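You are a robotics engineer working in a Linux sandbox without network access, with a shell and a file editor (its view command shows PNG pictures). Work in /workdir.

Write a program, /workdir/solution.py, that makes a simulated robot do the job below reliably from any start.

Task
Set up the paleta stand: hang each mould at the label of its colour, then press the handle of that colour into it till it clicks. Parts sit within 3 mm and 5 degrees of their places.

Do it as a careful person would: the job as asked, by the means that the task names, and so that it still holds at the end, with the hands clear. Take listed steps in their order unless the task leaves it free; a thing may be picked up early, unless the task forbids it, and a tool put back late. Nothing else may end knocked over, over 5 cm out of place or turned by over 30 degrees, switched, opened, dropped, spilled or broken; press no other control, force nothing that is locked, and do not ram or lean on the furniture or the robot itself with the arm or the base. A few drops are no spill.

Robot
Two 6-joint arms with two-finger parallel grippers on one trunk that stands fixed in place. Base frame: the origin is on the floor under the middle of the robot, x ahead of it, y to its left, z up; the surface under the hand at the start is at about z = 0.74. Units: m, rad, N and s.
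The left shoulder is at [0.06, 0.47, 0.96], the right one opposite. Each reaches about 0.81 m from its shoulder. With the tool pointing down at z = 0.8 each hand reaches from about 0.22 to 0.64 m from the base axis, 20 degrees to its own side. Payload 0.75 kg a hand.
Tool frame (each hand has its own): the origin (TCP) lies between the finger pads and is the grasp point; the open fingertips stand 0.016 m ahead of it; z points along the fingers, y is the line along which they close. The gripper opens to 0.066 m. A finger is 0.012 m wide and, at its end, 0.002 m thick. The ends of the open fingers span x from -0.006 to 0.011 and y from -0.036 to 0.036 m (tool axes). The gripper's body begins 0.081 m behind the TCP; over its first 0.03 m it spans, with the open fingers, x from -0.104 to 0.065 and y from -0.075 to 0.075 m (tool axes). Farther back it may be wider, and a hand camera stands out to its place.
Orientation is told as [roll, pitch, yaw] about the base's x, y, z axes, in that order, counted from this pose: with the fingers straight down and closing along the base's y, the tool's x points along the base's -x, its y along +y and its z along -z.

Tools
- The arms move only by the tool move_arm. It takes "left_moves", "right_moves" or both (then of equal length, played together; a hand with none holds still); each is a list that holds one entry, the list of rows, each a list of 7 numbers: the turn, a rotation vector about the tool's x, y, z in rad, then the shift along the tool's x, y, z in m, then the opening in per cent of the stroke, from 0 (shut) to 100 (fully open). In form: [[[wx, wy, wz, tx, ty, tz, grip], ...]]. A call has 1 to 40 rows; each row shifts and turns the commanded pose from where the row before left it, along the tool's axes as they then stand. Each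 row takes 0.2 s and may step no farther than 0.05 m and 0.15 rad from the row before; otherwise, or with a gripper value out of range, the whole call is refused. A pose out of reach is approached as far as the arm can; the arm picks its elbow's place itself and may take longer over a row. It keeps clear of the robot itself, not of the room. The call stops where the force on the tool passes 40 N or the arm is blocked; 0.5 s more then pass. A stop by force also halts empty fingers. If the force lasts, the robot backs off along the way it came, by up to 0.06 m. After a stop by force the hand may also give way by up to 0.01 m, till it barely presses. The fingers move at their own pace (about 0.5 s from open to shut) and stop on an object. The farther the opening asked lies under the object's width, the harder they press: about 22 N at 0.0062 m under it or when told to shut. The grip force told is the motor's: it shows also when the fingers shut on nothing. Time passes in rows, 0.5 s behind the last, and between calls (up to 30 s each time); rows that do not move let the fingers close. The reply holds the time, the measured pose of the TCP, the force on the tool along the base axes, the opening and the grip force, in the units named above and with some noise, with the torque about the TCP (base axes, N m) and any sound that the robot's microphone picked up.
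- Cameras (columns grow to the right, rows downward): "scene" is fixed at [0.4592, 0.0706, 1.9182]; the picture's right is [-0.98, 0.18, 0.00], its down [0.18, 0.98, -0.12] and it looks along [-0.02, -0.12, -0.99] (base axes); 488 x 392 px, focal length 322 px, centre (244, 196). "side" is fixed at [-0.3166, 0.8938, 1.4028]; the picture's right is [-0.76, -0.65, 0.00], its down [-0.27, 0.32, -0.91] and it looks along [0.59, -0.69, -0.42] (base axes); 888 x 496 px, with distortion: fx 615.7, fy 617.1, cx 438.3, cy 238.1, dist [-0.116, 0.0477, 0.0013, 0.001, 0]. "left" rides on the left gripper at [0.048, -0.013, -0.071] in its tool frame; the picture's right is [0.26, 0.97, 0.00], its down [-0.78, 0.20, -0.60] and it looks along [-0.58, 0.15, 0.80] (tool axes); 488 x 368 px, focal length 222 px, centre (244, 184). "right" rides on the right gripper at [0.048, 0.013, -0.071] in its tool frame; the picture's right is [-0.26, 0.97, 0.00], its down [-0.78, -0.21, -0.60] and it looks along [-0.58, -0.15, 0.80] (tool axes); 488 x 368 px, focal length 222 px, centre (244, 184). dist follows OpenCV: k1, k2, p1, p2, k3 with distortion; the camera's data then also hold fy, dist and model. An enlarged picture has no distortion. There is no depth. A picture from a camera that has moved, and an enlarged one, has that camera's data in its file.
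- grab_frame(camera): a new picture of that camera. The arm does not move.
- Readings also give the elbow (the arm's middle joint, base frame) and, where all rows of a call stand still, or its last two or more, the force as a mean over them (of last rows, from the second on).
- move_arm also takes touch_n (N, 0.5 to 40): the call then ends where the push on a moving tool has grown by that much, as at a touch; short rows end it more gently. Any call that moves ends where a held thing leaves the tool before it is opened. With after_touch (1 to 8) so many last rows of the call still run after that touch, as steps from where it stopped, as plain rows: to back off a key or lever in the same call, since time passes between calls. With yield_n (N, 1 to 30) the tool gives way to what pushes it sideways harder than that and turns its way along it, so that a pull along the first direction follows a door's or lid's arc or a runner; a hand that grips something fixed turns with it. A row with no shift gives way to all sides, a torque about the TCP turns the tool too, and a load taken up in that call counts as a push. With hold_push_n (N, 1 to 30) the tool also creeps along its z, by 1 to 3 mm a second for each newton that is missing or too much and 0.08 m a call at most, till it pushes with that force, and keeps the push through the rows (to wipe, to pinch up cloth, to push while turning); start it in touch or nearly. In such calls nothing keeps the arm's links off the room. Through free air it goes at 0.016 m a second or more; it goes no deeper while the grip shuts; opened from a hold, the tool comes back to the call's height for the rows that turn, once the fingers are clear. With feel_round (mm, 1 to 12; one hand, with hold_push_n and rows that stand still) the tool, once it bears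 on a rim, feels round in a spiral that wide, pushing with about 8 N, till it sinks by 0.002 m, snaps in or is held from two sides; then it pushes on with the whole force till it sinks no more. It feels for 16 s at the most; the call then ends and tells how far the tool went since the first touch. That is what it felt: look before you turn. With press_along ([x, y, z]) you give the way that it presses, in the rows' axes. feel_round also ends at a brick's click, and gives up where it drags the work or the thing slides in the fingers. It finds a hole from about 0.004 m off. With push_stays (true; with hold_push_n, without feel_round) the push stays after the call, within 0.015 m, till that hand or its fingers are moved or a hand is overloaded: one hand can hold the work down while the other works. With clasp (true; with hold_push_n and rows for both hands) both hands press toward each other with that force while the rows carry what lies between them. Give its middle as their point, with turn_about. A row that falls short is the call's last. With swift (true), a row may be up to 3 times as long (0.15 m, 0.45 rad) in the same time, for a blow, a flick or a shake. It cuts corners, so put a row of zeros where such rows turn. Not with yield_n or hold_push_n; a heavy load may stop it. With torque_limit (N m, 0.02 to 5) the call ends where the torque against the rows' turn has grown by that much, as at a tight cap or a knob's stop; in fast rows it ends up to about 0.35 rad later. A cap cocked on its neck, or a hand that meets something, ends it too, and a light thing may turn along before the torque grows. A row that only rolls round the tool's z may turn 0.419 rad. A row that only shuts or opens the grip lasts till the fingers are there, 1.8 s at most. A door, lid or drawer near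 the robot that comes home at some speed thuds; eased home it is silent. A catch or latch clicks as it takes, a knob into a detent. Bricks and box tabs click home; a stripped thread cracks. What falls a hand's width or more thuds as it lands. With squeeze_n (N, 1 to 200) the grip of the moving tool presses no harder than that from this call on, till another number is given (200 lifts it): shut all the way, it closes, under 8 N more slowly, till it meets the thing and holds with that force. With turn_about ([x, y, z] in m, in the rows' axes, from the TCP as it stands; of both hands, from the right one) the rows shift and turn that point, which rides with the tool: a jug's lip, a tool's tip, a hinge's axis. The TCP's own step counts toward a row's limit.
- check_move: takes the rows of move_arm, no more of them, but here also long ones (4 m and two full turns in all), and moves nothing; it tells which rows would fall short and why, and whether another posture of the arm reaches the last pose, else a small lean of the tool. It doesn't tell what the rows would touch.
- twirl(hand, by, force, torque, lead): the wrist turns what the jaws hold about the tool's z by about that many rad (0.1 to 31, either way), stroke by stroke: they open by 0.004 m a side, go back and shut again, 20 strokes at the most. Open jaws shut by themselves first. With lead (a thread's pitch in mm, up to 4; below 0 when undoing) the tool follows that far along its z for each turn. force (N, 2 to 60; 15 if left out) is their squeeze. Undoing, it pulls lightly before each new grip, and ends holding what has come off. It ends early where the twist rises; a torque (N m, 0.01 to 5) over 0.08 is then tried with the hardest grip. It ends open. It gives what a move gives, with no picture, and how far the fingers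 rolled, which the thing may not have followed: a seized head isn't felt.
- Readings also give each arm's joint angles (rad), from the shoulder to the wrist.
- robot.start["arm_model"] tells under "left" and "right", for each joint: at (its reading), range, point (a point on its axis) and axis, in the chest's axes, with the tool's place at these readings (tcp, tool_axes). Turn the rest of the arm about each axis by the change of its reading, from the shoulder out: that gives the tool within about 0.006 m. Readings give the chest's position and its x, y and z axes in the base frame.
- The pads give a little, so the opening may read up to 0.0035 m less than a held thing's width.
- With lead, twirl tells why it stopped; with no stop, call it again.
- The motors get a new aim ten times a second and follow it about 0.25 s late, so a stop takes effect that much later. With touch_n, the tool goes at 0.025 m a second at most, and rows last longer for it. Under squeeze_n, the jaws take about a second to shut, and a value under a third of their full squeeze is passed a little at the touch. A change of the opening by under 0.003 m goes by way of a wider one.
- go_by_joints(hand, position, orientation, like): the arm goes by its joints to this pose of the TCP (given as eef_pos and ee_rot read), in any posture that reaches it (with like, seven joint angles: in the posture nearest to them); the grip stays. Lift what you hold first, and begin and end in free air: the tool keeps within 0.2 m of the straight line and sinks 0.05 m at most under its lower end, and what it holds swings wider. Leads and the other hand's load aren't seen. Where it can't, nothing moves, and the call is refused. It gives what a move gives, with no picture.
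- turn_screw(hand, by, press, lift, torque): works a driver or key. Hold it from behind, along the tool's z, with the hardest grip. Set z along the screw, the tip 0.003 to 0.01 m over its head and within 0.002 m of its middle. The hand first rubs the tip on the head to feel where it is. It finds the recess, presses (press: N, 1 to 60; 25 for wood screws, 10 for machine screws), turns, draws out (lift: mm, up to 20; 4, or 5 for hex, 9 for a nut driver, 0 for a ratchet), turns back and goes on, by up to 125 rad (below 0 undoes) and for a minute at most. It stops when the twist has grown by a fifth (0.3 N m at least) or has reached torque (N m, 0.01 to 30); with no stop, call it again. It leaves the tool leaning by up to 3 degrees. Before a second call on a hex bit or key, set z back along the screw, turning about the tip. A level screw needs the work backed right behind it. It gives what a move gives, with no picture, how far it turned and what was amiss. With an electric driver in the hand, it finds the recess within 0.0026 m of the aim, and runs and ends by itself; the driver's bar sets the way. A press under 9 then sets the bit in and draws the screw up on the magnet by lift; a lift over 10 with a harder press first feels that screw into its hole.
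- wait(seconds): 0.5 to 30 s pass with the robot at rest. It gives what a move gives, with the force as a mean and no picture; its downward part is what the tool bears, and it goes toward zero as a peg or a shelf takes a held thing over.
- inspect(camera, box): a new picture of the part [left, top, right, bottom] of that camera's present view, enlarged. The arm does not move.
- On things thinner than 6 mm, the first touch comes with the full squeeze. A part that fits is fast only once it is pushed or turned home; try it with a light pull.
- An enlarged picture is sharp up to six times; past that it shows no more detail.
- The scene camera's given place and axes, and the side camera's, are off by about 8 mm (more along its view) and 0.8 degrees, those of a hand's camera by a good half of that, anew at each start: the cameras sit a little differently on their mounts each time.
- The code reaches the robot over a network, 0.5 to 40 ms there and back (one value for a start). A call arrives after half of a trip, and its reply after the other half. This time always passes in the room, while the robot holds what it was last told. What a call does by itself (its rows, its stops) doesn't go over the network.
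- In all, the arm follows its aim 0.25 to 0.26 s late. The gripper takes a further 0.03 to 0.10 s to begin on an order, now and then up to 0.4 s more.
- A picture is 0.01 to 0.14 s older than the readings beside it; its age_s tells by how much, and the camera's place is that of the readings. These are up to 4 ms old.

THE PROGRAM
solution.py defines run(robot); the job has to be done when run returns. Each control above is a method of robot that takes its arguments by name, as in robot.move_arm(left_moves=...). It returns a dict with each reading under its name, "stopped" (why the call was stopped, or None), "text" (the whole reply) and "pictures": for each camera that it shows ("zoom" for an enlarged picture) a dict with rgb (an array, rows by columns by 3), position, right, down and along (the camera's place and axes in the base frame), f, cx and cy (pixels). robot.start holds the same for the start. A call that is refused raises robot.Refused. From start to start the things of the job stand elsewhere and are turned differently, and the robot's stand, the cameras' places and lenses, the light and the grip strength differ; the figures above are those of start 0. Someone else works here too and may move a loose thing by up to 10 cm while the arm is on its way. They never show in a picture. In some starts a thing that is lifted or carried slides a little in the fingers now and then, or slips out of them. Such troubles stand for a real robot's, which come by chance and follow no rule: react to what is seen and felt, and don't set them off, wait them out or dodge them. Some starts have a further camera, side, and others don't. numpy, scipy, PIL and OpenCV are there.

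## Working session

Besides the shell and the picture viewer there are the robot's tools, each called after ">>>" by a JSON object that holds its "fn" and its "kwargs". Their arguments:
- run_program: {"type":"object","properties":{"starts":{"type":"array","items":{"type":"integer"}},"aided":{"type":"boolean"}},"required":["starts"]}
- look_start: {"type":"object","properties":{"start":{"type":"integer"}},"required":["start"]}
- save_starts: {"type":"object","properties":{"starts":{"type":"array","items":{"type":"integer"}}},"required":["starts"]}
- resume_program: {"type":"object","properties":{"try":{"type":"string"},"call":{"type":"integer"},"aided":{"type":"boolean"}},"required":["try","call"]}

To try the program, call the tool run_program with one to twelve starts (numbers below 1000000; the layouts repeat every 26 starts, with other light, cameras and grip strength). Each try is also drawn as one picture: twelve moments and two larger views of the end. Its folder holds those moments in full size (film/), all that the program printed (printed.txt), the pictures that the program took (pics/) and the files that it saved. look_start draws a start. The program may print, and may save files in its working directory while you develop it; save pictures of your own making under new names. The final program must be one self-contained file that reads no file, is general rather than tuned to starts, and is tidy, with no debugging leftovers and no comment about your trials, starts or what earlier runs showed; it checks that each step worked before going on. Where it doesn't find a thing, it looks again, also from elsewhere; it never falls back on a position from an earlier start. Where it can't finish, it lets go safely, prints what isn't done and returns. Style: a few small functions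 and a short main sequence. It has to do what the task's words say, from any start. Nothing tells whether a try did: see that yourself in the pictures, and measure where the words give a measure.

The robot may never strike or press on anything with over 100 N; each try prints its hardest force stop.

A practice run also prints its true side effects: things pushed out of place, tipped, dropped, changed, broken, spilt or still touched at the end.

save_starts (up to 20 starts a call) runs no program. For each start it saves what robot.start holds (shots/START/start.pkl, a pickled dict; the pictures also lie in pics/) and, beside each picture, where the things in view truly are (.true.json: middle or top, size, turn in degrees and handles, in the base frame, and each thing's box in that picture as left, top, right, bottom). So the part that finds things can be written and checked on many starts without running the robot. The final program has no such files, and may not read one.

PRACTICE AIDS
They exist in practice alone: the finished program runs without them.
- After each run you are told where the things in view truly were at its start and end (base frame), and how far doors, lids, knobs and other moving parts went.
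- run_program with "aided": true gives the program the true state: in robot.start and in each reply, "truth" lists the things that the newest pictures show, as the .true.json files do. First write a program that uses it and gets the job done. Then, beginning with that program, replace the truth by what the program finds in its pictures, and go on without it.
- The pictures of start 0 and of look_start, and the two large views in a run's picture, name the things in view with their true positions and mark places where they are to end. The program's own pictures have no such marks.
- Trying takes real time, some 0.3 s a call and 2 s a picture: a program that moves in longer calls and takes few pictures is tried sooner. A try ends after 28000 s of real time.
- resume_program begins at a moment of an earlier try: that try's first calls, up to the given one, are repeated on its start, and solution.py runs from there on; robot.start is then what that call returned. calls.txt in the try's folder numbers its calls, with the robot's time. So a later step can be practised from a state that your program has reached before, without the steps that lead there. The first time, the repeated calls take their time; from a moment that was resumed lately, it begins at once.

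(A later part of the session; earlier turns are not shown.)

>>> {"fn": "run_program", "kwargs": {"starts": [27,29,30,31,32,33,34,35,36,37,38,39], "aided": true}}

```text
start 27: the program ran to its end; ended at 14 s after 22 calls; force stops 0; side effects: none; picture: runs/015_start27/film.png
truly, at the start (base frame, m): paleta stand middle [0.49, -0.039, 0.779], turned -78.0 degrees; green paleta mould middle [0.464, 0.244, 0.765], turned -92.0 degrees; pink paleta mould middle [0.47, 0.388, 0.765], turned -92.0 degrees; yellow paleta mould middle [0.461, 0.173, 0.765], turned -92.0 degrees; white paleta mould middle [0.467, 0.316, 0.765], turned -92.0 degrees; green paleta handle middle [0.375, -0.425, 0.796], turned 113.0 degrees; pink paleta handle middle [0.585, -0.328, 0.758], turned -34.0 degrees; yellow paleta handle middle [0.324, -0.287, 0.758], turned 9.0 degrees; white paleta handle middle [0.494, -0.306, 0.816], turned -88.0 degrees; mould board middle [0.465, 0.28, 0.748], turned -92.0 degrees; handle holder middle [0.456, -0.352, 0.78], turned -88.0 degrees
truly, at the end (base frame, m): paleta stand middle [0.49, -0.039, 0.779], turned -78.0 degrees; green paleta mould middle [0.464, 0.244, 0.765], turned -92.0 degrees; pink paleta mould middle [0.47, 0.388, 0.765], turned -92.0 degrees; yellow paleta mould middle [0.461, 0.173, 0.765], turned -92.0 degrees; white paleta mould middle [0.467, 0.316, 0.765], turned -92.0 degrees; green paleta handle middle [0.375, -0.425, 0.796], turned 113.0 degrees; pink paleta handle middle [0.585, -0.328, 0.758], turned -34.0 degrees; yellow paleta handle middle [0.324, -0.287, 0.758], turned 9.0 degrees; white paleta handle middle [0.494, -0.306, 0.816], turned -88.0 degrees

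start 29: the program ran to its end; ended at 14 s after 22 calls; force stops 0; side effects: none; picture: runs/015_start29/film.png
truly, at the start (base frame, m): paleta stand middle [0.498, -0.004, 0.779], turned -96.0 degrees; green paleta mould middle [0.443, 0.296, 0.765], turned -87.0 degrees; pink paleta mould middle [0.435, 0.439, 0.765], turned -87.0 degrees; yellow paleta mould middle [0.447, 0.224, 0.765], turned -87.0 degrees; white paleta mould middle [0.439, 0.367, 0.765], turned -87.0 degrees; green paleta handle middle [0.302, -0.436, 0.758], turned 140.0 degrees; pink paleta handle middle [0.611, -0.359, 0.758], turned -120.0 degrees; yellow paleta handle middle [0.37, -0.252, 0.816], turned -79.0 degrees; white paleta handle middle [0.531, -0.249, 0.758], turned -140.0 degrees; handle holder middle [0.418, -0.289, 0.78], turned -79.0 degrees; mould board middle [0.441, 0.331, 0.748], turned -87.0 degrees; paleta leaflet middle [0.718, -0.012, 0.873], turned -78.0 degrees
truly, at the end (base frame, m): paleta stand middle [0.498, -0.004, 0.779], turned -96.0 degrees; green paleta mould middle [0.443, 0.296, 0.765], turned -87.0 degrees; pink paleta mould middle [0.435, 0.439, 0.765], turned -87.0 degrees; yellow paleta mould middle [0.447, 0.224, 0.765], turned -87.0 degrees; white paleta mould middle [0.439, 0.367, 0.765], turned -87.0 degrees; green paleta handle middle [0.302, -0.436, 0.758], turned 140.0 degrees; pink paleta handle middle [0.611, -0.359, 0.758], turned -120.0 degrees; yellow paleta handle middle [0.37, -0.252, 0.816], turned -79.0 degrees; white paleta handle middle [0.531, -0.249, 0.758], turned -140.0 degrees

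start 30: the program ran to its end; ended at 14 s after 21 calls; force stops 0; side effects: none; picture: runs/015_start30/film.png
truly, at the start (base frame, m): paleta stand middle [0.559, 0.007, 0.779], turned -77.0 degrees; green paleta mould middle [0.501, 0.29, 0.765], turned -89.0 degrees; pink paleta mould middle [0.498, 0.434, 0.765], turned -89.0 degrees; yellow paleta mould middle [0.502, 0.218, 0.765], turned -89.0 degrees; white paleta mould middle [0.499, 0.362, 0.765], turned -89.0 degrees; green paleta handle middle [0.453, -0.32, 0.816], turned -90.0 degrees; pink paleta handle middle [0.631, -0.275, 0.758], turned -83.0 degrees; yellow paleta handle middle [0.475, -0.144, 0.758], turned -70.0 degrees; white paleta handle middle [0.628, -0.214, 0.758], turned 133.0 degrees; mould board middle [0.5, 0.326, 0.748], turned -89.0 degrees; handle holder middle [0.493, -0.275, 0.78], turned -90.0 degrees
truly, at the end (base frame, m): paleta stand middle [0.559, 0.007, 0.779], turned -77.0 degrees; green paleta mould middle [0.501, 0.29, 0.765], turned -89.0 degrees; pink paleta mould middle [0.498, 0.434, 0.765], turned -89.0 degrees; yellow paleta mould middle [0.502, 0.218, 0.765], turned -89.0 degrees; white paleta mould middle [0.499, 0.362, 0.765], turned -89.0 degrees; green paleta handle middle [0.453, -0.32, 0.816], turned -90.0 degrees; pink paleta handle middle [0.631, -0.275, 0.758], turned -83.0 degrees; yellow paleta handle middle [0.475, -0.144, 0.758], turned -70.0 degrees; white paleta handle middle [0.628, -0.214, 0.758], turned 133.0 degrees

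start 31: the program ran to its end; ended at 15 s after 22 calls; force stops 0; side effects: none; picture: runs/015_start31/film.png
truly, at the start (base frame, m): paleta stand middle [0.419, -0.099, 0.779], turned -87.0 degrees; green paleta mould middle [0.44, 0.195, 0.765], turned -96.0 degrees; pink paleta mould middle [0.456, 0.338, 0.765], turned -96.0 degrees; yellow paleta mould middle [0.433, 0.123, 0.765], turned -96.0 degrees; white paleta mould middle [0.448, 0.267, 0.765], turned -96.0 degrees; green paleta handle middle [0.314, -0.453, 0.816], turned -108.0 degrees; pink paleta handle middle [0.523, -0.473, 0.758], turned -4.0 degrees; yellow paleta handle middle [0.282, -0.306, 0.758], turned -175.0 degrees; white paleta handle middle [0.412, -0.331, 0.797], turned 163.0 degrees; handle holder middle [0.366, -0.422, 0.78], turned -108.0 degrees; mould board middle [0.444, 0.231, 0.748], turned -96.0 degrees; paleta leaflet middle [0.679, -0.105, 0.873], turned -98.0 degrees
truly, at the end (base frame, m): paleta stand middle [0.419, -0.099, 0.779], turned -87.0 degrees; green paleta mould middle [0.44, 0.195, 0.765], turned -96.0 degrees; pink paleta mould middle [0.456, 0.338, 0.765], turned -96.0 degrees; yellow paleta mould middle [0.433, 0.123, 0.765], turned -96.0 degrees; white paleta mould middle [0.448, 0.267, 0.765], turned -96.0 degrees; green paleta handle middle [0.314, -0.453, 0.816], turned -108.0 degrees; pink paleta handle middle [0.523, -0.473, 0.758], turned -4.0 degrees; yellow paleta handle middle [0.282, -0.306, 0.758], turned -175.0 degrees; white paleta handle middle [0.412, -0.331, 0.797], turned 163.0 degrees

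start 32: the program ran to its end; ended at 14 s after 22 calls; force stops 0; side effects: none; picture: runs/015_start32/film.png
truly, at the start (base frame, m): paleta stand middle [0.51, -0.043, 0.779], turned 105.0 degrees; green paleta mould middle [0.449, 0.24, 0.765], turned -88.0 degrees; pink paleta mould middle [0.443, 0.384, 0.765], turned -88.0 degrees; yellow paleta mould middle [0.451, 0.168, 0.765], turned -88.0 degrees; white paleta mould middle [0.446, 0.312, 0.765], turned -88.0 degrees; green paleta handle middle [0.387, -0.422, 0.816], turned -76.0 degrees; pink paleta handle middle [0.548, -0.407, 0.756], turned 76.0 degrees; yellow paleta handle middle [0.365, -0.334, 0.816], turned -76.0 degrees; white paleta handle middle [0.613, -0.307, 0.758], turned 61.0 degrees; mould board middle [0.447, 0.276, 0.748], turned -88.0 degrees; handle holder middle [0.414, -0.368, 0.78], turned -76.0 degrees
truly, at the end (base frame, m): paleta stand middle [0.51, -0.043, 0.779], turned 105.0 degrees; green paleta mould middle [0.449, 0.24, 0.765], turned -88.0 degrees; pink paleta mould middle [0.443, 0.384, 0.765], turned -88.0 degrees; yellow paleta mould middle [0.451, 0.168, 0.765], turned -88.0 degrees; white paleta mould middle [0.446, 0.312, 0.765], turned -88.0 degrees; green paleta handle middle [0.387, -0.422, 0.816], turned -76.0 degrees; pink paleta handle middle [0.548, -0.407, 0.756], turned 76.0 degrees; yellow paleta handle middle [0.365, -0.334, 0.816], turned -76.0 degrees; white paleta handle middle [0.613, -0.307, 0.758], turned 61.0 degrees

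start 33: the program ran to its end; ended at 14 s after 21 calls; force stops 0; side effects: none; picture: runs/015_start33/film.png
truly, at the start (base frame, m): paleta stand middle [0.403, -0.06, 0.779], turned -82.0 degrees; green paleta mould middle [0.369, 0.252, 0.765], turned -80.0 degrees; pink paleta mould middle [0.345, 0.394, 0.765], turned -80.0 degrees; yellow paleta mould middle [0.381, 0.181, 0.765], turned -80.0 degrees; white paleta mould middle [0.357, 0.323, 0.765], turned -80.0 degrees; green paleta handle middle [0.296, -0.504, 0.758], turned -23.0 degrees; pink paleta handle middle [0.399, -0.497, 0.758], turned -112.0 degrees; yellow paleta handle middle [0.258, -0.305, 0.758], turned -102.0 degrees; white paleta handle middle [0.452, -0.3, 0.816], turned -91.0 degrees; handle holder middle [0.411, -0.344, 0.78], turned -91.0 degrees; mould board middle [0.363, 0.288, 0.748], turned -80.0 degrees; paleta leaflet middle [0.672, -0.057, 0.873], turned -100.0 degrees
truly, at the end (base frame, m): paleta stand middle [0.403, -0.06, 0.779], turned -82.0 degrees; green paleta mould middle [0.369, 0.252, 0.765], turned -80.0 degrees; pink paleta mould middle [0.345, 0.394, 0.765], turned -80.0 degrees; yellow paleta mould middle [0.381, 0.181, 0.765], turned -80.0 degrees; white paleta mould middle [0.357, 0.323, 0.765], turned -80.0 degrees; green paleta handle middle [0.296, -0.504, 0.758], turned -23.0 degrees; pink paleta handle middle [0.399, -0.497, 0.758], turned -112.0 degrees; yellow paleta handle middle [0.258, -0.305, 0.758], turned -102.0 degrees; white paleta handle middle [0.452, -0.3, 0.816], turned -91.0 degrees

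start 34: the program ran to its end; ended at 14 s after 22 calls; force stops 0; side effects: none; picture: runs/015_start34/film.png
truly, at the start (base frame, m): paleta stand middle [0.495, -0.048, 0.779], turned -73.0 degrees; green paleta mould middle [0.466, 0.252, 0.765], turned -95.0 degrees; pink paleta mould middle [0.48, 0.396, 0.765], turned -95.0 degrees; yellow paleta mould middle [0.46, 0.181, 0.765], turned -95.0 degrees; white paleta mould middle [0.473, 0.324, 0.765], turned -95.0 degrees; green paleta handle middle [0.347, -0.451, 0.764], turned -128.0 degrees; pink paleta handle middle [0.607, -0.436, 0.758], turned 120.0 degrees; yellow paleta handle middle [0.564, -0.245, 0.756], turned 63.0 degrees; white paleta handle middle [0.57, -0.365, 0.758], turned -21.0 degrees; handle holder middle [0.446, -0.355, 0.78], turned -102.0 degrees; mould board middle [0.47, 0.288, 0.748], turned -95.0 degrees; paleta leaflet middle [0.719, -0.024, 0.873], turned -92.0 degrees
truly, at the end (base frame, m): paleta stand middle [0.495, -0.048, 0.779], turned -73.0 degrees; green paleta mould middle [0.466, 0.252, 0.765], turned -95.0 degrees; pink paleta mould middle [0.48, 0.396, 0.765], turned -95.0 degrees; yellow paleta mould middle [0.46, 0.181, 0.765], turned -95.0 degrees; white paleta mould middle [0.473, 0.324, 0.765], turned -95.0 degrees; green paleta handle middle [0.347, -0.451, 0.764], turned -128.0 degrees; pink paleta handle middle [0.607, -0.436, 0.758], turned 120.0 degrees; yellow paleta handle middle [0.564, -0.245, 0.756], turned 63.0 degrees; white paleta handle middle [0.57, -0.365, 0.758], turned -21.0 degrees

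start 35: the program ran to its end; ended at 14 s after 22 calls; force stops 0; side effects: none; picture: runs/015_start35/film.png
truly, at the start (base frame, m): paleta stand middle [0.473, -0.056, 0.779], turned -116.0 degrees; green paleta mould middle [0.454, 0.246, 0.765], turned -84.0 degrees; pink paleta mould middle [0.44, 0.389, 0.765], turned -84.0 degrees; yellow paleta mould middle [0.461, 0.174, 0.765], turned -84.0 degrees; white paleta mould middle [0.447, 0.317, 0.765], turned -84.0 degrees; green paleta handle middle [0.358, -0.485, 0.758], turned 121.0 degrees; pink paleta handle middle [0.541, -0.332, 0.753], turned -128.0 degrees; yellow paleta handle middle [0.325, -0.307, 0.763], turned -161.0 degrees; white paleta handle middle [0.462, -0.289, 0.816], turned -90.0 degrees; handle holder middle [0.422, -0.334, 0.78], turned -90.0 degrees; mould board middle [0.45, 0.282, 0.748], turned -84.0 degrees
truly, at the end (base frame, m): paleta stand middle [0.473, -0.056, 0.779], turned -116.0 degrees; green paleta mould middle [0.454, 0.246, 0.765], turned -84.0 degrees; pink paleta mould middle [0.44, 0.389, 0.765], turned -84.0 degrees; yellow paleta mould middle [0.461, 0.174, 0.765], turned -84.0 degrees; white paleta mould middle [0.447, 0.317, 0.765], turned -84.0 degrees; green paleta handle middle [0.358, -0.485, 0.758], turned 121.0 degrees; pink paleta handle middle [0.541, -0.332, 0.753], turned -128.0 degrees; yellow paleta handle middle [0.325, -0.307, 0.763], turned -161.0 degrees; white paleta handle middle [0.462, -0.289, 0.816], turned -90.0 degrees

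start 36: the program ran to its end; ended at 13 s after 21 calls; force stops 0; side effects: none; picture: runs/015_start36/film.png
truly, at the start (base frame, m): paleta stand middle [0.584, -0.136, 0.779], turned -84.0 degrees; green paleta mould middle [0.498, 0.144, 0.765], turned -90.0 degrees; pink paleta mould middle [0.498, 0.288, 0.765], turned -90.0 degrees; yellow paleta mould middle [0.498, 0.072, 0.765], turned -90.0 degrees; white paleta mould middle [0.498, 0.216, 0.765], turned -90.0 degrees; green paleta handle middle [0.415, -0.483, 0.807], turned 82.0 degrees; pink paleta handle middle [0.707, -0.479, 0.758], turned 27.0 degrees; yellow paleta handle middle [0.449, -0.3, 0.758], turned -119.0 degrees; white paleta handle middle [0.618, -0.424, 0.756], turned 85.0 degrees; mould board middle [0.498, 0.18, 0.748], turned -90.0 degrees; handle holder middle [0.49, -0.453, 0.78], turned -94.0 degrees
truly, at the end (base frame, m): paleta stand middle [0.584, -0.136, 0.779], turned -84.0 degrees; green paleta mould middle [0.498, 0.144, 0.765], turned -90.0 degrees; pink paleta mould middle [0.498, 0.288, 0.765], turned -90.0 degrees; yellow paleta mould middle [0.498, 0.072, 0.765], turned -90.0 degrees; white paleta mould middle [0.498, 0.216, 0.765], turned -90.0 degrees; green paleta handle middle [0.415, -0.483, 0.807], turned 82.0 degrees; pink paleta handle middle [0.707, -0.479, 0.758], turned 27.0 degrees; yellow paleta handle middle [0.449, -0.3, 0.758], turned -119.0 degrees; white paleta handle middle [0.618, -0.424, 0.756], turned 85.0 degrees

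start 37: the program ran to its end; ended at 14 s after 22 calls; force stops 0; side effects: none; picture: runs/015_start37/film.png
truly, at the start (base frame, m): paleta stand middle [0.419, -0.058, 0.779], turned -86.0 degrees; green paleta mould middle [0.428, 0.251, 0.765], turned -95.0 degrees; pink paleta mould middle [0.441, 0.394, 0.765], turned -95.0 degrees; yellow paleta mould middle [0.421, 0.179, 0.765], turned -95.0 degrees; white paleta mould middle [0.434, 0.322, 0.765], turned -95.0 degrees; green paleta handle middle [0.24, -0.233, 0.771], turned -154.0 degrees; pink paleta handle middle [0.506, -0.365, 0.756], turned 128.0 degrees; yellow paleta handle middle [0.258, -0.165, 0.758], turned 71.0 degrees; white paleta handle middle [0.506, -0.279, 0.756], turned -75.0 degrees; mould board middle [0.431, 0.287, 0.748], turned -95.0 degrees; handle holder middle [0.385, -0.332, 0.78], turned -92.0 degrees; paleta leaflet middle [0.672, -0.031, 0.873], turned -100.0 degrees
truly, at the end (base frame, m): paleta stand middle [0.419, -0.058, 0.779], turned -86.0 degrees; green paleta mould middle [0.428, 0.251, 0.765], turned -95.0 degrees; pink paleta mould middle [0.441, 0.394, 0.765], turned -95.0 degrees; yellow paleta mould middle [0.421, 0.179, 0.765], turned -95.0 degrees; white paleta mould middle [0.434, 0.322, 0.765], turned -95.0 degrees; green paleta handle middle [0.24, -0.233, 0.771], turned -154.0 degrees; pink paleta handle middle [0.506, -0.365, 0.756], turned 128.0 degrees; yellow paleta handle middle [0.258, -0.165, 0.758], turned 71.0 degrees; white paleta handle middle [0.506, -0.279, 0.756], turned -75.0 degrees

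start 38: the program ran to its end; ended at 14 s after 22 calls; force stops 0; side effects: none; picture: runs/015_start38/film.png
truly, at the start (base frame, m): paleta stand middle [0.553, 0.013, 0.779], turned -86.0 degrees; green paleta mould middle [0.495, 0.3, 0.765], turned -93.0 degrees; pink paleta mould middle [0.502, 0.444, 0.765], turned -93.0 degrees; yellow paleta mould middle [0.492, 0.228, 0.765], turned -93.0 degrees; white paleta mould middle [0.498, 0.372, 0.765], turned -93.0 degrees; green paleta handle middle [0.383, -0.277, 0.758], turned -159.0 degrees; pink paleta handle middle [0.513, -0.449, 0.758], turned -59.0 degrees; yellow paleta handle middle [0.329, -0.203, 0.756], turned -31.0 degrees; white paleta handle middle [0.586, -0.251, 0.816], turned -106.0 degrees; mould board middle [0.497, 0.336, 0.748], turned -93.0 degrees; handle holder middle [0.535, -0.284, 0.78], turned -106.0 degrees
truly, at the end (base frame, m): paleta stand middle [0.553, 0.013, 0.779], turned -86.0 degrees; green paleta mould middle [0.495, 0.3, 0.765], turned -93.0 degrees; pink paleta mould middle [0.502, 0.444, 0.765], turned -93.0 degrees; yellow paleta mould middle [0.492, 0.228, 0.765], turned -93.0 degrees; white paleta mould middle [0.498, 0.372, 0.765], turned -93.0 degrees; green paleta handle middle [0.383, -0.277, 0.758], turned -159.0 degrees; pink paleta handle middle [0.513, -0.449, 0.758], turned -59.0 degrees; yellow paleta handle middle [0.329, -0.203, 0.756], turned -31.0 degrees; white paleta handle middle [0.586, -0.251, 0.816], turned -106.0 degrees

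start 39: the program ran to its end; ended at 14 s after 22 calls; force stops 0; side effects: none; picture: runs/015_start39/film.png
truly, at the start (base frame, m): paleta stand middle [0.551, -0.01, 0.779], turned 92.0 degrees; green paleta mould middle [0.481, 0.3, 0.765], turned -95.0 degrees; pink paleta mould middle [0.492, 0.443, 0.765], turned -95.0 degrees; yellow paleta mould middle [0.475, 0.228, 0.765], turned -95.0 degrees; white paleta mould middle [0.486, 0.371, 0.765], turned -95.0 degrees; green paleta handle middle [0.388, -0.477, 0.758], turned 146.0 degrees; pink paleta handle middle [0.564, -0.449, 0.758], turned 84.0 degrees; yellow paleta handle middle [0.362, -0.374, 0.758], turned 167.0 degrees; white paleta handle middle [0.516, -0.25, 0.816], turned -93.0 degrees; handle holder middle [0.474, -0.293, 0.78], turned -93.0 degrees; mould board middle [0.484, 0.335, 0.748], turned -95.0 degrees
truly, at the end (base frame, m): paleta stand middle [0.551, -0.01, 0.779], turned 92.0 degrees; green paleta mould middle [0.481, 0.3, 0.765], turned -95.0 degrees; pink paleta mould middle [0.492, 0.443, 0.765], turned -95.0 degrees; yellow paleta mould middle [0.475, 0.228, 0.765], turned -95.0 degrees; white paleta mould middle [0.486, 0.371, 0.765], turned -95.0 degrees; green paleta handle middle [0.388, -0.477, 0.758], turned 146.0 degrees; pink paleta handle middle [0.564, -0.449, 0.758], turned 84.0 degrees; yellow paleta handle middle [0.362, -0.374, 0.758], turned 167.0 degrees; white paleta handle middle [0.516, -0.25, 0.816], turned -93.0 degrees
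```

>>> {"fn": "run_program", "kwargs": {"starts": [40,41,42,43,44,45,46,47,48,49,50,51], "aided": true}}

```text
start 40: the program ran to its end; ended at 14 s after 22 calls; force stops 0; side effects: none; picture: runs/016_start40/film.png
truly, at the start (base frame, m): paleta stand middle [0.529, -0.142, 0.779], turned -85.0 degrees; green paleta mould middle [0.517, 0.142, 0.765], turned -92.0 degrees; pink paleta mould middle [0.522, 0.286, 0.765], turned -92.0 degrees; yellow paleta mould middle [0.515, 0.07, 0.765], turned -92.0 degrees; white paleta mould middle [0.52, 0.214, 0.765], turned -92.0 degrees; green paleta handle middle [0.517, -0.571, 0.796], turned -160.0 degrees; pink paleta handle middle [0.603, -0.455, 0.753], turned -121.0 degrees; yellow paleta handle middle [0.378, -0.425, 0.796], turned -59.0 degrees; white paleta handle middle [0.552, -0.352, 0.758], turned 4.0 degrees; mould board middle [0.519, 0.178, 0.748], turned -92.0 degrees; handle holder middle [0.486, -0.471, 0.78], turned -65.0 degrees; paleta leaflet middle [0.76, -0.148, 0.873], turned -103.0 degrees
truly, at the end (base frame, m): paleta stand middle [0.529, -0.142, 0.779], turned -85.0 degrees; green paleta mould middle [0.517, 0.142, 0.765], turned -92.0 degrees; pink paleta mould middle [0.522, 0.286, 0.765], turned -92.0 degrees; yellow paleta mould middle [0.515, 0.07, 0.765], turned -92.0 degrees; white paleta mould middle [0.52, 0.214, 0.765], turned -92.0 degrees; green paleta handle middle [0.517, -0.571, 0.796], turned -160.0 degrees; pink paleta handle middle [0.603, -0.455, 0.753], turned -121.0 degrees; yellow paleta handle middle [0.378, -0.425, 0.796], turned -59.0 degrees; white paleta handle middle [0.552, -0.352, 0.758], turned 4.0 degrees

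start 41: the program ran to its end; ended at 14 s after 21 calls; force stops 0; side effects: none; picture: runs/016_start41/film.png
truly, at the start (base frame, m): paleta stand middle [0.408, -0.116, 0.779], turned -115.0 degrees; green paleta mould middle [0.418, 0.196, 0.765], turned -91.0 degrees; pink paleta mould middle [0.421, 0.339, 0.765], turned -91.0 degrees; yellow paleta mould middle [0.417, 0.124, 0.765], turned -91.0 degrees; white paleta mould middle [0.419, 0.268, 0.765], turned -91.0 degrees; green paleta handle middle [0.338, -0.47, 0.816], turned -93.0 degrees; pink paleta handle middle [0.498, -0.454, 0.756], turned -114.0 degrees; yellow paleta handle middle [0.343, -0.381, 0.816], turned -93.0 degrees; white paleta handle middle [0.546, -0.305, 0.758], turned -18.0 degrees; mould board middle [0.419, 0.232, 0.748], turned -91.0 degrees; handle holder middle [0.38, -0.428, 0.78], turned -93.0 degrees; paleta leaflet middle [0.66, -0.061, 0.873], turned -87.0 degrees
truly, at the end (base frame, m): paleta stand middle [0.408, -0.116, 0.779], turned -115.0 degrees; green paleta mould middle [0.418, 0.196, 0.765], turned -91.0 degrees; pink paleta mould middle [0.421, 0.339, 0.765], turned -91.0 degrees; yellow paleta mould middle [0.417, 0.124, 0.765], turned -91.0 degrees; white paleta mould middle [0.419, 0.268, 0.765], turned -91.0 degrees; green paleta handle middle [0.338, -0.47, 0.816], turned -93.0 degrees; pink paleta handle middle [0.498, -0.454, 0.756], turned -114.0 degrees; yellow paleta handle middle [0.343, -0.381, 0.816], turned -93.0 degrees; white paleta handle middle [0.546, -0.305, 0.758], turned -18.0 degrees

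start 42: the program ran to its end; ended at 14 s after 22 calls; force stops 0; side effects: none; picture: runs/016_start42/film.png
truly, at the start (base frame, m): paleta stand middle [0.546, -0.157, 0.779], turned -88.0 degrees; green paleta mould middle [0.486, 0.142, 0.765], turned -95.0 degrees; pink paleta mould middle [0.498, 0.285, 0.765], turned -95.0 degrees; yellow paleta mould middle [0.48, 0.07, 0.765], turned -95.0 degrees; white paleta mould middle [0.492, 0.213, 0.765], turned -95.0 degrees; green paleta handle middle [0.434, -0.485, 0.816], turned -87.0 degrees; pink paleta handle middle [0.619, -0.517, 0.758], turned 172.0 degrees; yellow paleta handle middle [0.462, -0.281, 0.757], turned 112.0 degrees; white paleta handle middle [0.624, -0.426, 0.753], turned -72.0 degrees; handle holder middle [0.471, -0.438, 0.78], turned -87.0 degrees; mould board middle [0.489, 0.178, 0.748], turned -95.0 degrees; paleta leaflet middle [0.785, -0.18, 0.873], turned -77.0 degrees
truly, at the end (base frame, m): paleta stand middle [0.546, -0.157, 0.779], turned -88.0 degrees; green paleta mould middle [0.486, 0.142, 0.765], turned -95.0 degrees; pink paleta mould middle [0.498, 0.285, 0.765], turned -95.0 degrees; yellow paleta mould middle [0.48, 0.07, 0.765], turned -95.0 degrees; white paleta mould middle [0.492, 0.213, 0.765], turned -95.0 degrees; green paleta handle middle [0.434, -0.485, 0.816], turned -87.0 degrees; pink paleta handle middle [0.619, -0.517, 0.758], turned 172.0 degrees; yellow paleta handle middle [0.462, -0.281, 0.757], turned 112.0 degrees; white paleta handle middle [0.624, -0.426, 0.753], turned -72.0 degrees

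start 43: the program ran to its end; ended at 14 s after 22 calls; force stops 0; side effects: none; picture: runs/016_start43/film.png
truly, at the start (base frame, m): paleta stand middle [0.439, 0.003, 0.779], turned -95.0 degrees; green paleta mould middle [0.405, 0.295, 0.765], turned -91.0 degrees; pink paleta mould middle [0.409, 0.439, 0.765], turned -91.0 degrees; yellow paleta mould middle [0.404, 0.223, 0.765], turned -91.0 degrees; white paleta mould middle [0.407, 0.367, 0.765], turned -91.0 degrees; green paleta handle middle [0.472, -0.574, 0.758], turned -146.0 degrees; pink paleta handle middle [0.555, -0.297, 0.758], turned -24.0 degrees; yellow paleta handle middle [0.331, -0.18, 0.758], turned -152.0 degrees; white paleta handle middle [0.493, -0.283, 0.758], turned -23.0 degrees; handle holder middle [0.375, -0.293, 0.78], turned -79.0 degrees; mould board middle [0.406, 0.331, 0.748], turned -91.0 degrees; paleta leaflet middle [0.672, -0.024, 0.873], turned -104.0 degrees
truly, at the end (base frame, m): paleta stand middle [0.439, 0.003, 0.779], turned -95.0 degrees; green paleta mould middle [0.405, 0.295, 0.765], turned -91.0 degrees; pink paleta mould middle [0.409, 0.439, 0.765], turned -91.0 degrees; yellow paleta mould middle [0.404, 0.223, 0.765], turned -91.0 degrees; white paleta mould middle [0.407, 0.367, 0.765], turned -91.0 degrees; green paleta handle middle [0.472, -0.574, 0.758], turned -146.0 degrees; pink paleta handle middle [0.555, -0.297, 0.758], turned -24.0 degrees; yellow paleta handle middle [0.331, -0.18, 0.758], turned -152.0 degrees; white paleta handle middle [0.493, -0.283, 0.758], turned -23.0 degrees

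start 44: the program ran to its end; ended at 15 s after 20 calls; force stops 0; side effects: none; picture: runs/016_start44/film.png
truly, at the start (base frame, m): paleta stand middle [0.383, -0.163, 0.779], turned -64.0 degrees; green paleta mould middle [0.379, 0.14, 0.765], turned -68.0 degrees; pink paleta mould middle [0.325, 0.274, 0.765], turned -68.0 degrees; yellow paleta mould middle [0.406, 0.073, 0.765], turned -68.0 degrees; white paleta mould middle [0.352, 0.207, 0.765], turned -68.0 degrees; green paleta handle middle [0.291, -0.515, 0.816], turned -95.0 degrees; pink paleta handle middle [0.457, -0.55, 0.756], turned -8.0 degrees; yellow paleta handle middle [0.299, -0.426, 0.816], turned -95.0 degrees; white paleta handle middle [0.449, -0.455, 0.756], turned 136.0 degrees; mould board middle [0.366, 0.174, 0.748], turned -68.0 degrees; handle holder middle [0.335, -0.474, 0.78], turned -95.0 degrees; paleta leaflet middle [0.637, -0.164, 0.873], turned -90.0 degrees
truly, at the end (base frame, m): paleta stand middle [0.383, -0.163, 0.779], turned -64.0 degrees; green paleta mould middle [0.379, 0.14, 0.765], turned -68.0 degrees; pink paleta mould middle [0.325, 0.274, 0.765], turned -68.0 degrees; yellow paleta mould middle [0.406, 0.073, 0.765], turned -68.0 degrees; white paleta mould middle [0.352, 0.207, 0.765], turned -68.0 degrees; green paleta handle middle [0.291, -0.515, 0.816], turned -95.0 degrees; pink paleta handle middle [0.457, -0.55, 0.756], turned -8.0 degrees; yellow paleta handle middle [0.299, -0.426, 0.816], turned -95.0 degrees; white paleta handle middle [0.449, -0.455, 0.756], turned 136.0 degrees; handle holder middle [0.335, -0.474, 0.78], turned -95.0 degrees

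start 45: the program ran to its end; ended at 14 s after 22 calls; force stops 0; side effects: none; picture: runs/016_start45/film.png
truly, at the start (base frame, m): paleta stand middle [0.45, 0.013, 0.779], turned -85.0 degrees; green paleta mould middle [0.387, 0.301, 0.765], turned -82.0 degrees; pink paleta mould middle [0.367, 0.444, 0.765], turned -82.0 degrees; yellow paleta mould middle [0.397, 0.23, 0.765], turned -82.0 degrees; white paleta mould middle [0.377, 0.373, 0.765], turned -82.0 degrees; green paleta handle middle [0.269, -0.323, 0.756], turned -131.0 degrees; pink paleta handle middle [0.415, -0.396, 0.796], turned -19.0 degrees; yellow paleta handle middle [0.297, -0.206, 0.796], turned 36.0 degrees; white paleta handle middle [0.496, -0.258, 0.756], turned -57.0 degrees; mould board middle [0.382, 0.337, 0.748], turned -82.0 degrees; handle holder middle [0.379, -0.296, 0.78], turned -82.0 degrees; paleta leaflet middle [0.679, 0.028, 0.873], turned -95.0 degrees
truly, at the end (base frame, m): paleta stand middle [0.45, 0.013, 0.779], turned -85.0 degrees; green paleta mould middle [0.387, 0.301, 0.765], turned -82.0 degrees; pink paleta mould middle [0.367, 0.444, 0.765], turned -82.0 degrees; yellow paleta mould middle [0.397, 0.23, 0.765], turned -82.0 degrees; white paleta mould middle [0.377, 0.373, 0.765], turned -82.0 degrees; green paleta handle middle [0.269, -0.323, 0.756], turned -131.0 degrees; pink paleta handle middle [0.415, -0.396, 0.796], turned -19.0 degrees; yellow paleta handle middle [0.297, -0.206, 0.796], turned 36.0 degrees; white paleta handle middle [0.496, -0.258, 0.756], turned -57.0 degrees

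start 46: the program ran to its end; ended at 14 s after 24 calls; force stops 0; side effects: none; picture: runs/016_start46/film.png
truly, at the start (base frame, m): paleta stand middle [0.548, -0.041, 0.779], turned -93.0 degrees; green paleta mould middle [0.511, 0.25, 0.765], turned -87.0 degrees; pink paleta mould middle [0.503, 0.394, 0.765], turned -87.0 degrees; yellow paleta mould middle [0.514, 0.178, 0.765], turned -87.0 degrees; white paleta mould middle [0.507, 0.322, 0.765], turned -87.0 degrees; green paleta handle middle [0.442, -0.44, 0.796], turned 109.0 degrees; pink paleta handle middle [0.596, -0.455, 0.764], turned -83.0 degrees; yellow paleta handle middle [0.372, -0.364, 0.758], turned -16.0 degrees; white paleta handle middle [0.573, -0.211, 0.763], turned 168.0 degrees
truly, at the end (base frame, m): paleta stand middle [0.548, -0.041, 0.779], turned -93.0 degrees; green paleta mould middle [0.511, 0.25, 0.765], turned -87.0 degrees; pink paleta mould middle [0.503, 0.394, 0.765], turned -87.0 degrees; yellow paleta mould middle [0.514, 0.178, 0.765], turned -87.0 degrees; white paleta mould middle [0.507, 0.322, 0.765], turned -87.0 degrees; green paleta handle middle [0.442, -0.44, 0.796], turned 109.0 degrees; pink paleta handle middle [0.596, -0.455, 0.764], turned -83.0 degrees; yellow paleta handle middle [0.372, -0.364, 0.758], turned -16.0 degrees; white paleta handle middle [0.573, -0.211, 0.763], turned 168.0 degrees

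start 47: the program ran to its end; ended at 13 s after 22 calls; force stops 0; side effects: none; picture: runs/016_start47/film.png
truly, at the start (base frame, m): paleta stand middle [0.443, -0.167, 0.779], turned -90.0 degrees; green paleta mould middle [0.43, 0.141, 0.765], turned -73.0 degrees; pink paleta mould middle [0.389, 0.279, 0.765], turned -73.0 degrees; yellow paleta mould middle [0.451, 0.072, 0.765], turned -73.0 degrees; white paleta mould middle [0.41, 0.21, 0.765], turned -73.0 degrees; green paleta handle middle [0.258, -0.412, 0.758], turned 28.0 degrees; pink paleta handle middle [0.438, -0.495, 0.816], turned -90.0 degrees; yellow paleta handle middle [0.391, -0.324, 0.77], turned 106.0 degrees; white paleta handle middle [0.525, -0.492, 0.758], turned -160.0 degrees; handle holder middle [0.398, -0.45, 0.78], turned -90.0 degrees; mould board middle [0.42, 0.176, 0.748], turned -73.0 degrees; paleta leaflet middle [0.669, -0.195, 0.873], turned -91.0 degrees
truly, at the end (base frame, m): paleta stand middle [0.443, -0.167, 0.779], turned -90.0 degrees; green paleta mould middle [0.43, 0.141, 0.765], turned -73.0 degrees; pink paleta mould middle [0.389, 0.279, 0.765], turned -73.0 degrees; yellow paleta mould middle [0.451, 0.072, 0.765], turned -73.0 degrees; white paleta mould middle [0.41, 0.21, 0.765], turned -73.0 degrees; green paleta handle middle [0.258, -0.412, 0.758], turned 28.0 degrees; pink paleta handle middle [0.438, -0.495, 0.816], turned -90.0 degrees; yellow paleta handle middle [0.391, -0.324, 0.77], turned 106.0 degrees; white paleta handle middle [0.525, -0.492, 0.758], turned -160.0 degrees

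start 48: the program ran to its end; ended at 15 s after 20 calls; force stops 0; side effects: none; picture: runs/016_start48/film.png
truly, at the start (base frame, m): paleta stand middle [0.378, -0.145, 0.779], turned -100.0 degrees; green paleta mould middle [0.351, 0.146, 0.765], turned -91.0 degrees; pink paleta mould middle [0.354, 0.29, 0.765], turned -91.0 degrees; yellow paleta mould middle [0.349, 0.074, 0.765], turned -91.0 degrees; white paleta mould middle [0.353, 0.218, 0.765], turned -91.0 degrees; green paleta handle middle [0.416, -0.598, 0.758], turned 66.0 degrees; pink paleta handle middle [0.5, -0.49, 0.758], turned 132.0 degrees; yellow paleta handle middle [0.285, -0.407, 0.816], turned -84.0 degrees; white paleta handle middle [0.474, -0.324, 0.758], turned 8.0 degrees; mould board middle [0.352, 0.182, 0.748], turned -91.0 degrees; handle holder middle [0.33, -0.448, 0.78], turned -84.0 degrees; paleta leaflet middle [0.631, -0.118, 0.873], turned -90.0 degrees
truly, at the end (base frame, m): paleta stand middle [0.378, -0.145, 0.779], turned -100.0 degrees; green paleta mould middle [0.351, 0.146, 0.765], turned -91.0 degrees; pink paleta mould middle [0.354, 0.29, 0.765], turned -91.0 degrees; yellow paleta mould middle [0.349, 0.074, 0.765], turned -91.0 degrees; white paleta mould middle [0.353, 0.218, 0.765], turned -91.0 degrees; green paleta handle middle [0.416, -0.598, 0.758], turned 66.0 degrees; pink paleta handle middle [0.5, -0.49, 0.758], turned 132.0 degrees; yellow paleta handle middle [0.285, -0.407, 0.816], turned -84.0 degrees; white paleta handle middle [0.474, -0.324, 0.758], turned 8.0 degrees; handle holder middle [0.33, -0.448, 0.78], turned -84.0 degrees

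start 49: the program ran to its end; ended at 14 s after 22 calls; force stops 0; side effects: none; picture: runs/016_start49/film.png
truly, at the start (base frame, m): paleta stand middle [0.444, -0.001, 0.779], turned -110.0 degrees; green paleta mould middle [0.411, 0.287, 0.765], turned -95.0 degrees; pink paleta mould middle [0.424, 0.431, 0.765], turned -95.0 degrees; yellow paleta mould middle [0.405, 0.215, 0.765], turned -95.0 degrees; white paleta mould middle [0.418, 0.359, 0.765], turned -95.0 degrees; green paleta handle middle [0.39, -0.471, 0.758], turned -173.0 degrees; pink paleta handle middle [0.579, -0.324, 0.758], turned -58.0 degrees; yellow paleta handle middle [0.383, -0.246, 0.81], turned -70.0 degrees; white paleta handle middle [0.523, -0.274, 0.758], turned 99.0 degrees; handle holder middle [0.38, -0.299, 0.78], turned -93.0 degrees; mould board middle [0.415, 0.323, 0.748], turned -95.0 degrees; paleta leaflet middle [0.68, 0.032, 0.873], turned -82.0 degrees
truly, at the end (base frame, m): paleta stand middle [0.444, -0.001, 0.779], turned -110.0 degrees; green paleta mould middle [0.411, 0.287, 0.765], turned -95.0 degrees; pink paleta mould middle [0.424, 0.431, 0.765], turned -95.0 degrees; yellow paleta mould middle [0.405, 0.215, 0.765], turned -95.0 degrees; white paleta mould middle [0.418, 0.359, 0.765], turned -95.0 degrees; green paleta handle middle [0.39, -0.471, 0.758], turned -173.0 degrees; pink paleta handle middle [0.579, -0.324, 0.758], turned -58.0 degrees; yellow paleta handle middle [0.383, -0.246, 0.81], turned -70.0 degrees; white paleta handle middle [0.523, -0.274, 0.758], turned 99.0 degrees

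start 50: the program ran to its end; ended at 14 s after 22 calls; force stops 0; side effects: none; picture: runs/016_start50/film.png
truly, at the start (base frame, m): paleta stand middle [0.424, 0.01, 0.779], turned -102.0 degrees; green paleta mould middle [0.443, 0.3, 0.765], turned -88.0 degrees; pink paleta mould middle [0.437, 0.443, 0.765], turned -88.0 degrees; yellow paleta mould middle [0.446, 0.228, 0.765], turned -88.0 degrees; white paleta mould middle [0.44, 0.371, 0.765], turned -88.0 degrees; green paleta handle middle [0.447, -0.439, 0.758], turned -83.0 degrees; pink paleta handle middle [0.61, -0.339, 0.771], turned 19.0 degrees; yellow paleta handle middle [0.311, -0.209, 0.796], turned 33.0 degrees; white paleta handle middle [0.538, -0.26, 0.758], turned -119.0 degrees; handle holder middle [0.388, -0.304, 0.78], turned -88.0 degrees; mould board middle [0.441, 0.336, 0.748], turned -88.0 degrees; paleta leaflet middle [0.672, -0.003, 0.873], turned -92.0 degrees
truly, at the end (base frame, m): paleta stand middle [0.424, 0.01, 0.779], turned -102.0 degrees; green paleta mould middle [0.443, 0.3, 0.765], turned -88.0 degrees; pink paleta mould middle [0.437, 0.443, 0.765], turned -88.0 degrees; yellow paleta mould middle [0.446, 0.228, 0.765], turned -88.0 degrees; white paleta mould middle [0.44, 0.371, 0.765], turned -88.0 degrees; green paleta handle middle [0.447, -0.439, 0.758], turned -83.0 degrees; pink paleta handle middle [0.61, -0.339, 0.771], turned 19.0 degrees; yellow paleta handle middle [0.311, -0.209, 0.796], turned 33.0 degrees; white paleta handle middle [0.538, -0.26, 0.758], turned -119.0 degrees

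start 51: the program ran to its end; ended at 14 s after 21 calls; force stops 0; side effects: none; picture: runs/016_start51/film.png
truly, at the start (base frame, m): paleta stand middle [0.499, 0.002, 0.779], turned -98.0 degrees; green paleta mould middle [0.43, 0.293, 0.765], turned -80.0 degrees; pink paleta mould middle [0.406, 0.435, 0.765], turned -80.0 degrees; yellow paleta mould middle [0.442, 0.222, 0.765], turned -80.0 degrees; white paleta mould middle [0.418, 0.364, 0.765], turned -80.0 degrees; green paleta handle middle [0.379, -0.491, 0.758], turned -105.0 degrees; pink paleta handle middle [0.478, -0.461, 0.756], turned 156.0 degrees; yellow paleta handle middle [0.315, -0.267, 0.756], turned 77.0 degrees; white paleta handle middle [0.481, -0.293, 0.816], turned -101.0 degrees; mould board middle [0.424, 0.328, 0.748], turned -80.0 degrees; handle holder middle [0.433, -0.329, 0.78], turned -101.0 degrees; paleta leaflet middle [0.725, 0.033, 0.873], turned -92.0 degrees
truly, at the end (base frame, m): paleta stand middle [0.499, 0.002, 0.779], turned -98.0 degrees; green paleta mould middle [0.43, 0.293, 0.765], turned -80.0 degrees; pink paleta mould middle [0.406, 0.435, 0.765], turned -80.0 degrees; yellow paleta mould middle [0.442, 0.222, 0.765], turned -80.0 degrees; white paleta mould middle [0.418, 0.364, 0.765], turned -80.0 degrees; green paleta handle middle [0.379, -0.491, 0.758], turned -105.0 degrees; pink paleta handle middle [0.478, -0.461, 0.756], turned 156.0 degrees; yellow paleta handle middle [0.315, -0.267, 0.756], turned 77.0 degrees; white paleta handle middle [0.481, -0.293, 0.816], turned -101.0 degrees
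```

```bash
cd /workdir; ls; ls dev; wc -l dev/*.py
```

```text
dev
pics
runs
shots
solution.py
start0
tmp
a_geom.py
b_shapes.py
c_fit.py
cal1.py
cal2.py
cal3.py
cal4.py
cal5.py
cal6.py
calib.py
col.py
d_kin.py
dbg.py
e1.py
e2.py
e3.py
e4.py
e4b.py
e4c.py
e4d.py
e5.py
e6.py
e_plan.py
f_world.py
g_survey.py
k0.py
mk.sh
mont.py
pl1.py
pl2.py
rect.py
truth.py
  137 dev/a_geom.py
   29 dev/b_shapes.py
  150 dev/c_fit.py
   25 dev/cal1.py
   43 dev/cal2.py
   21 dev/cal3.py
   10 dev/cal4.py
   26 dev/cal5.py
   24 dev/cal6.py
   46 dev/calib.py
   23 dev/col.py
  149 dev/d_kin.py
   18 dev/dbg.py
   26 dev/e1.py
   50 dev/e2.py
   38 dev/e3.py
   35 dev/e4.py
    7 dev/e4b.py
   36 dev/e4c.py
   20 dev/e4d.py
   17 dev/e5.py
   11 dev/e6.py
  178 dev/e_plan.py
   45 dev/f_world.py
   19 dev/g_survey.py
   70 dev/k0.py
   10 dev/mont.py
   28 dev/pl1.py
   20 dev/pl2.py
   32 dev/rect.py
   16 dev/truth.py
 1359 total
```

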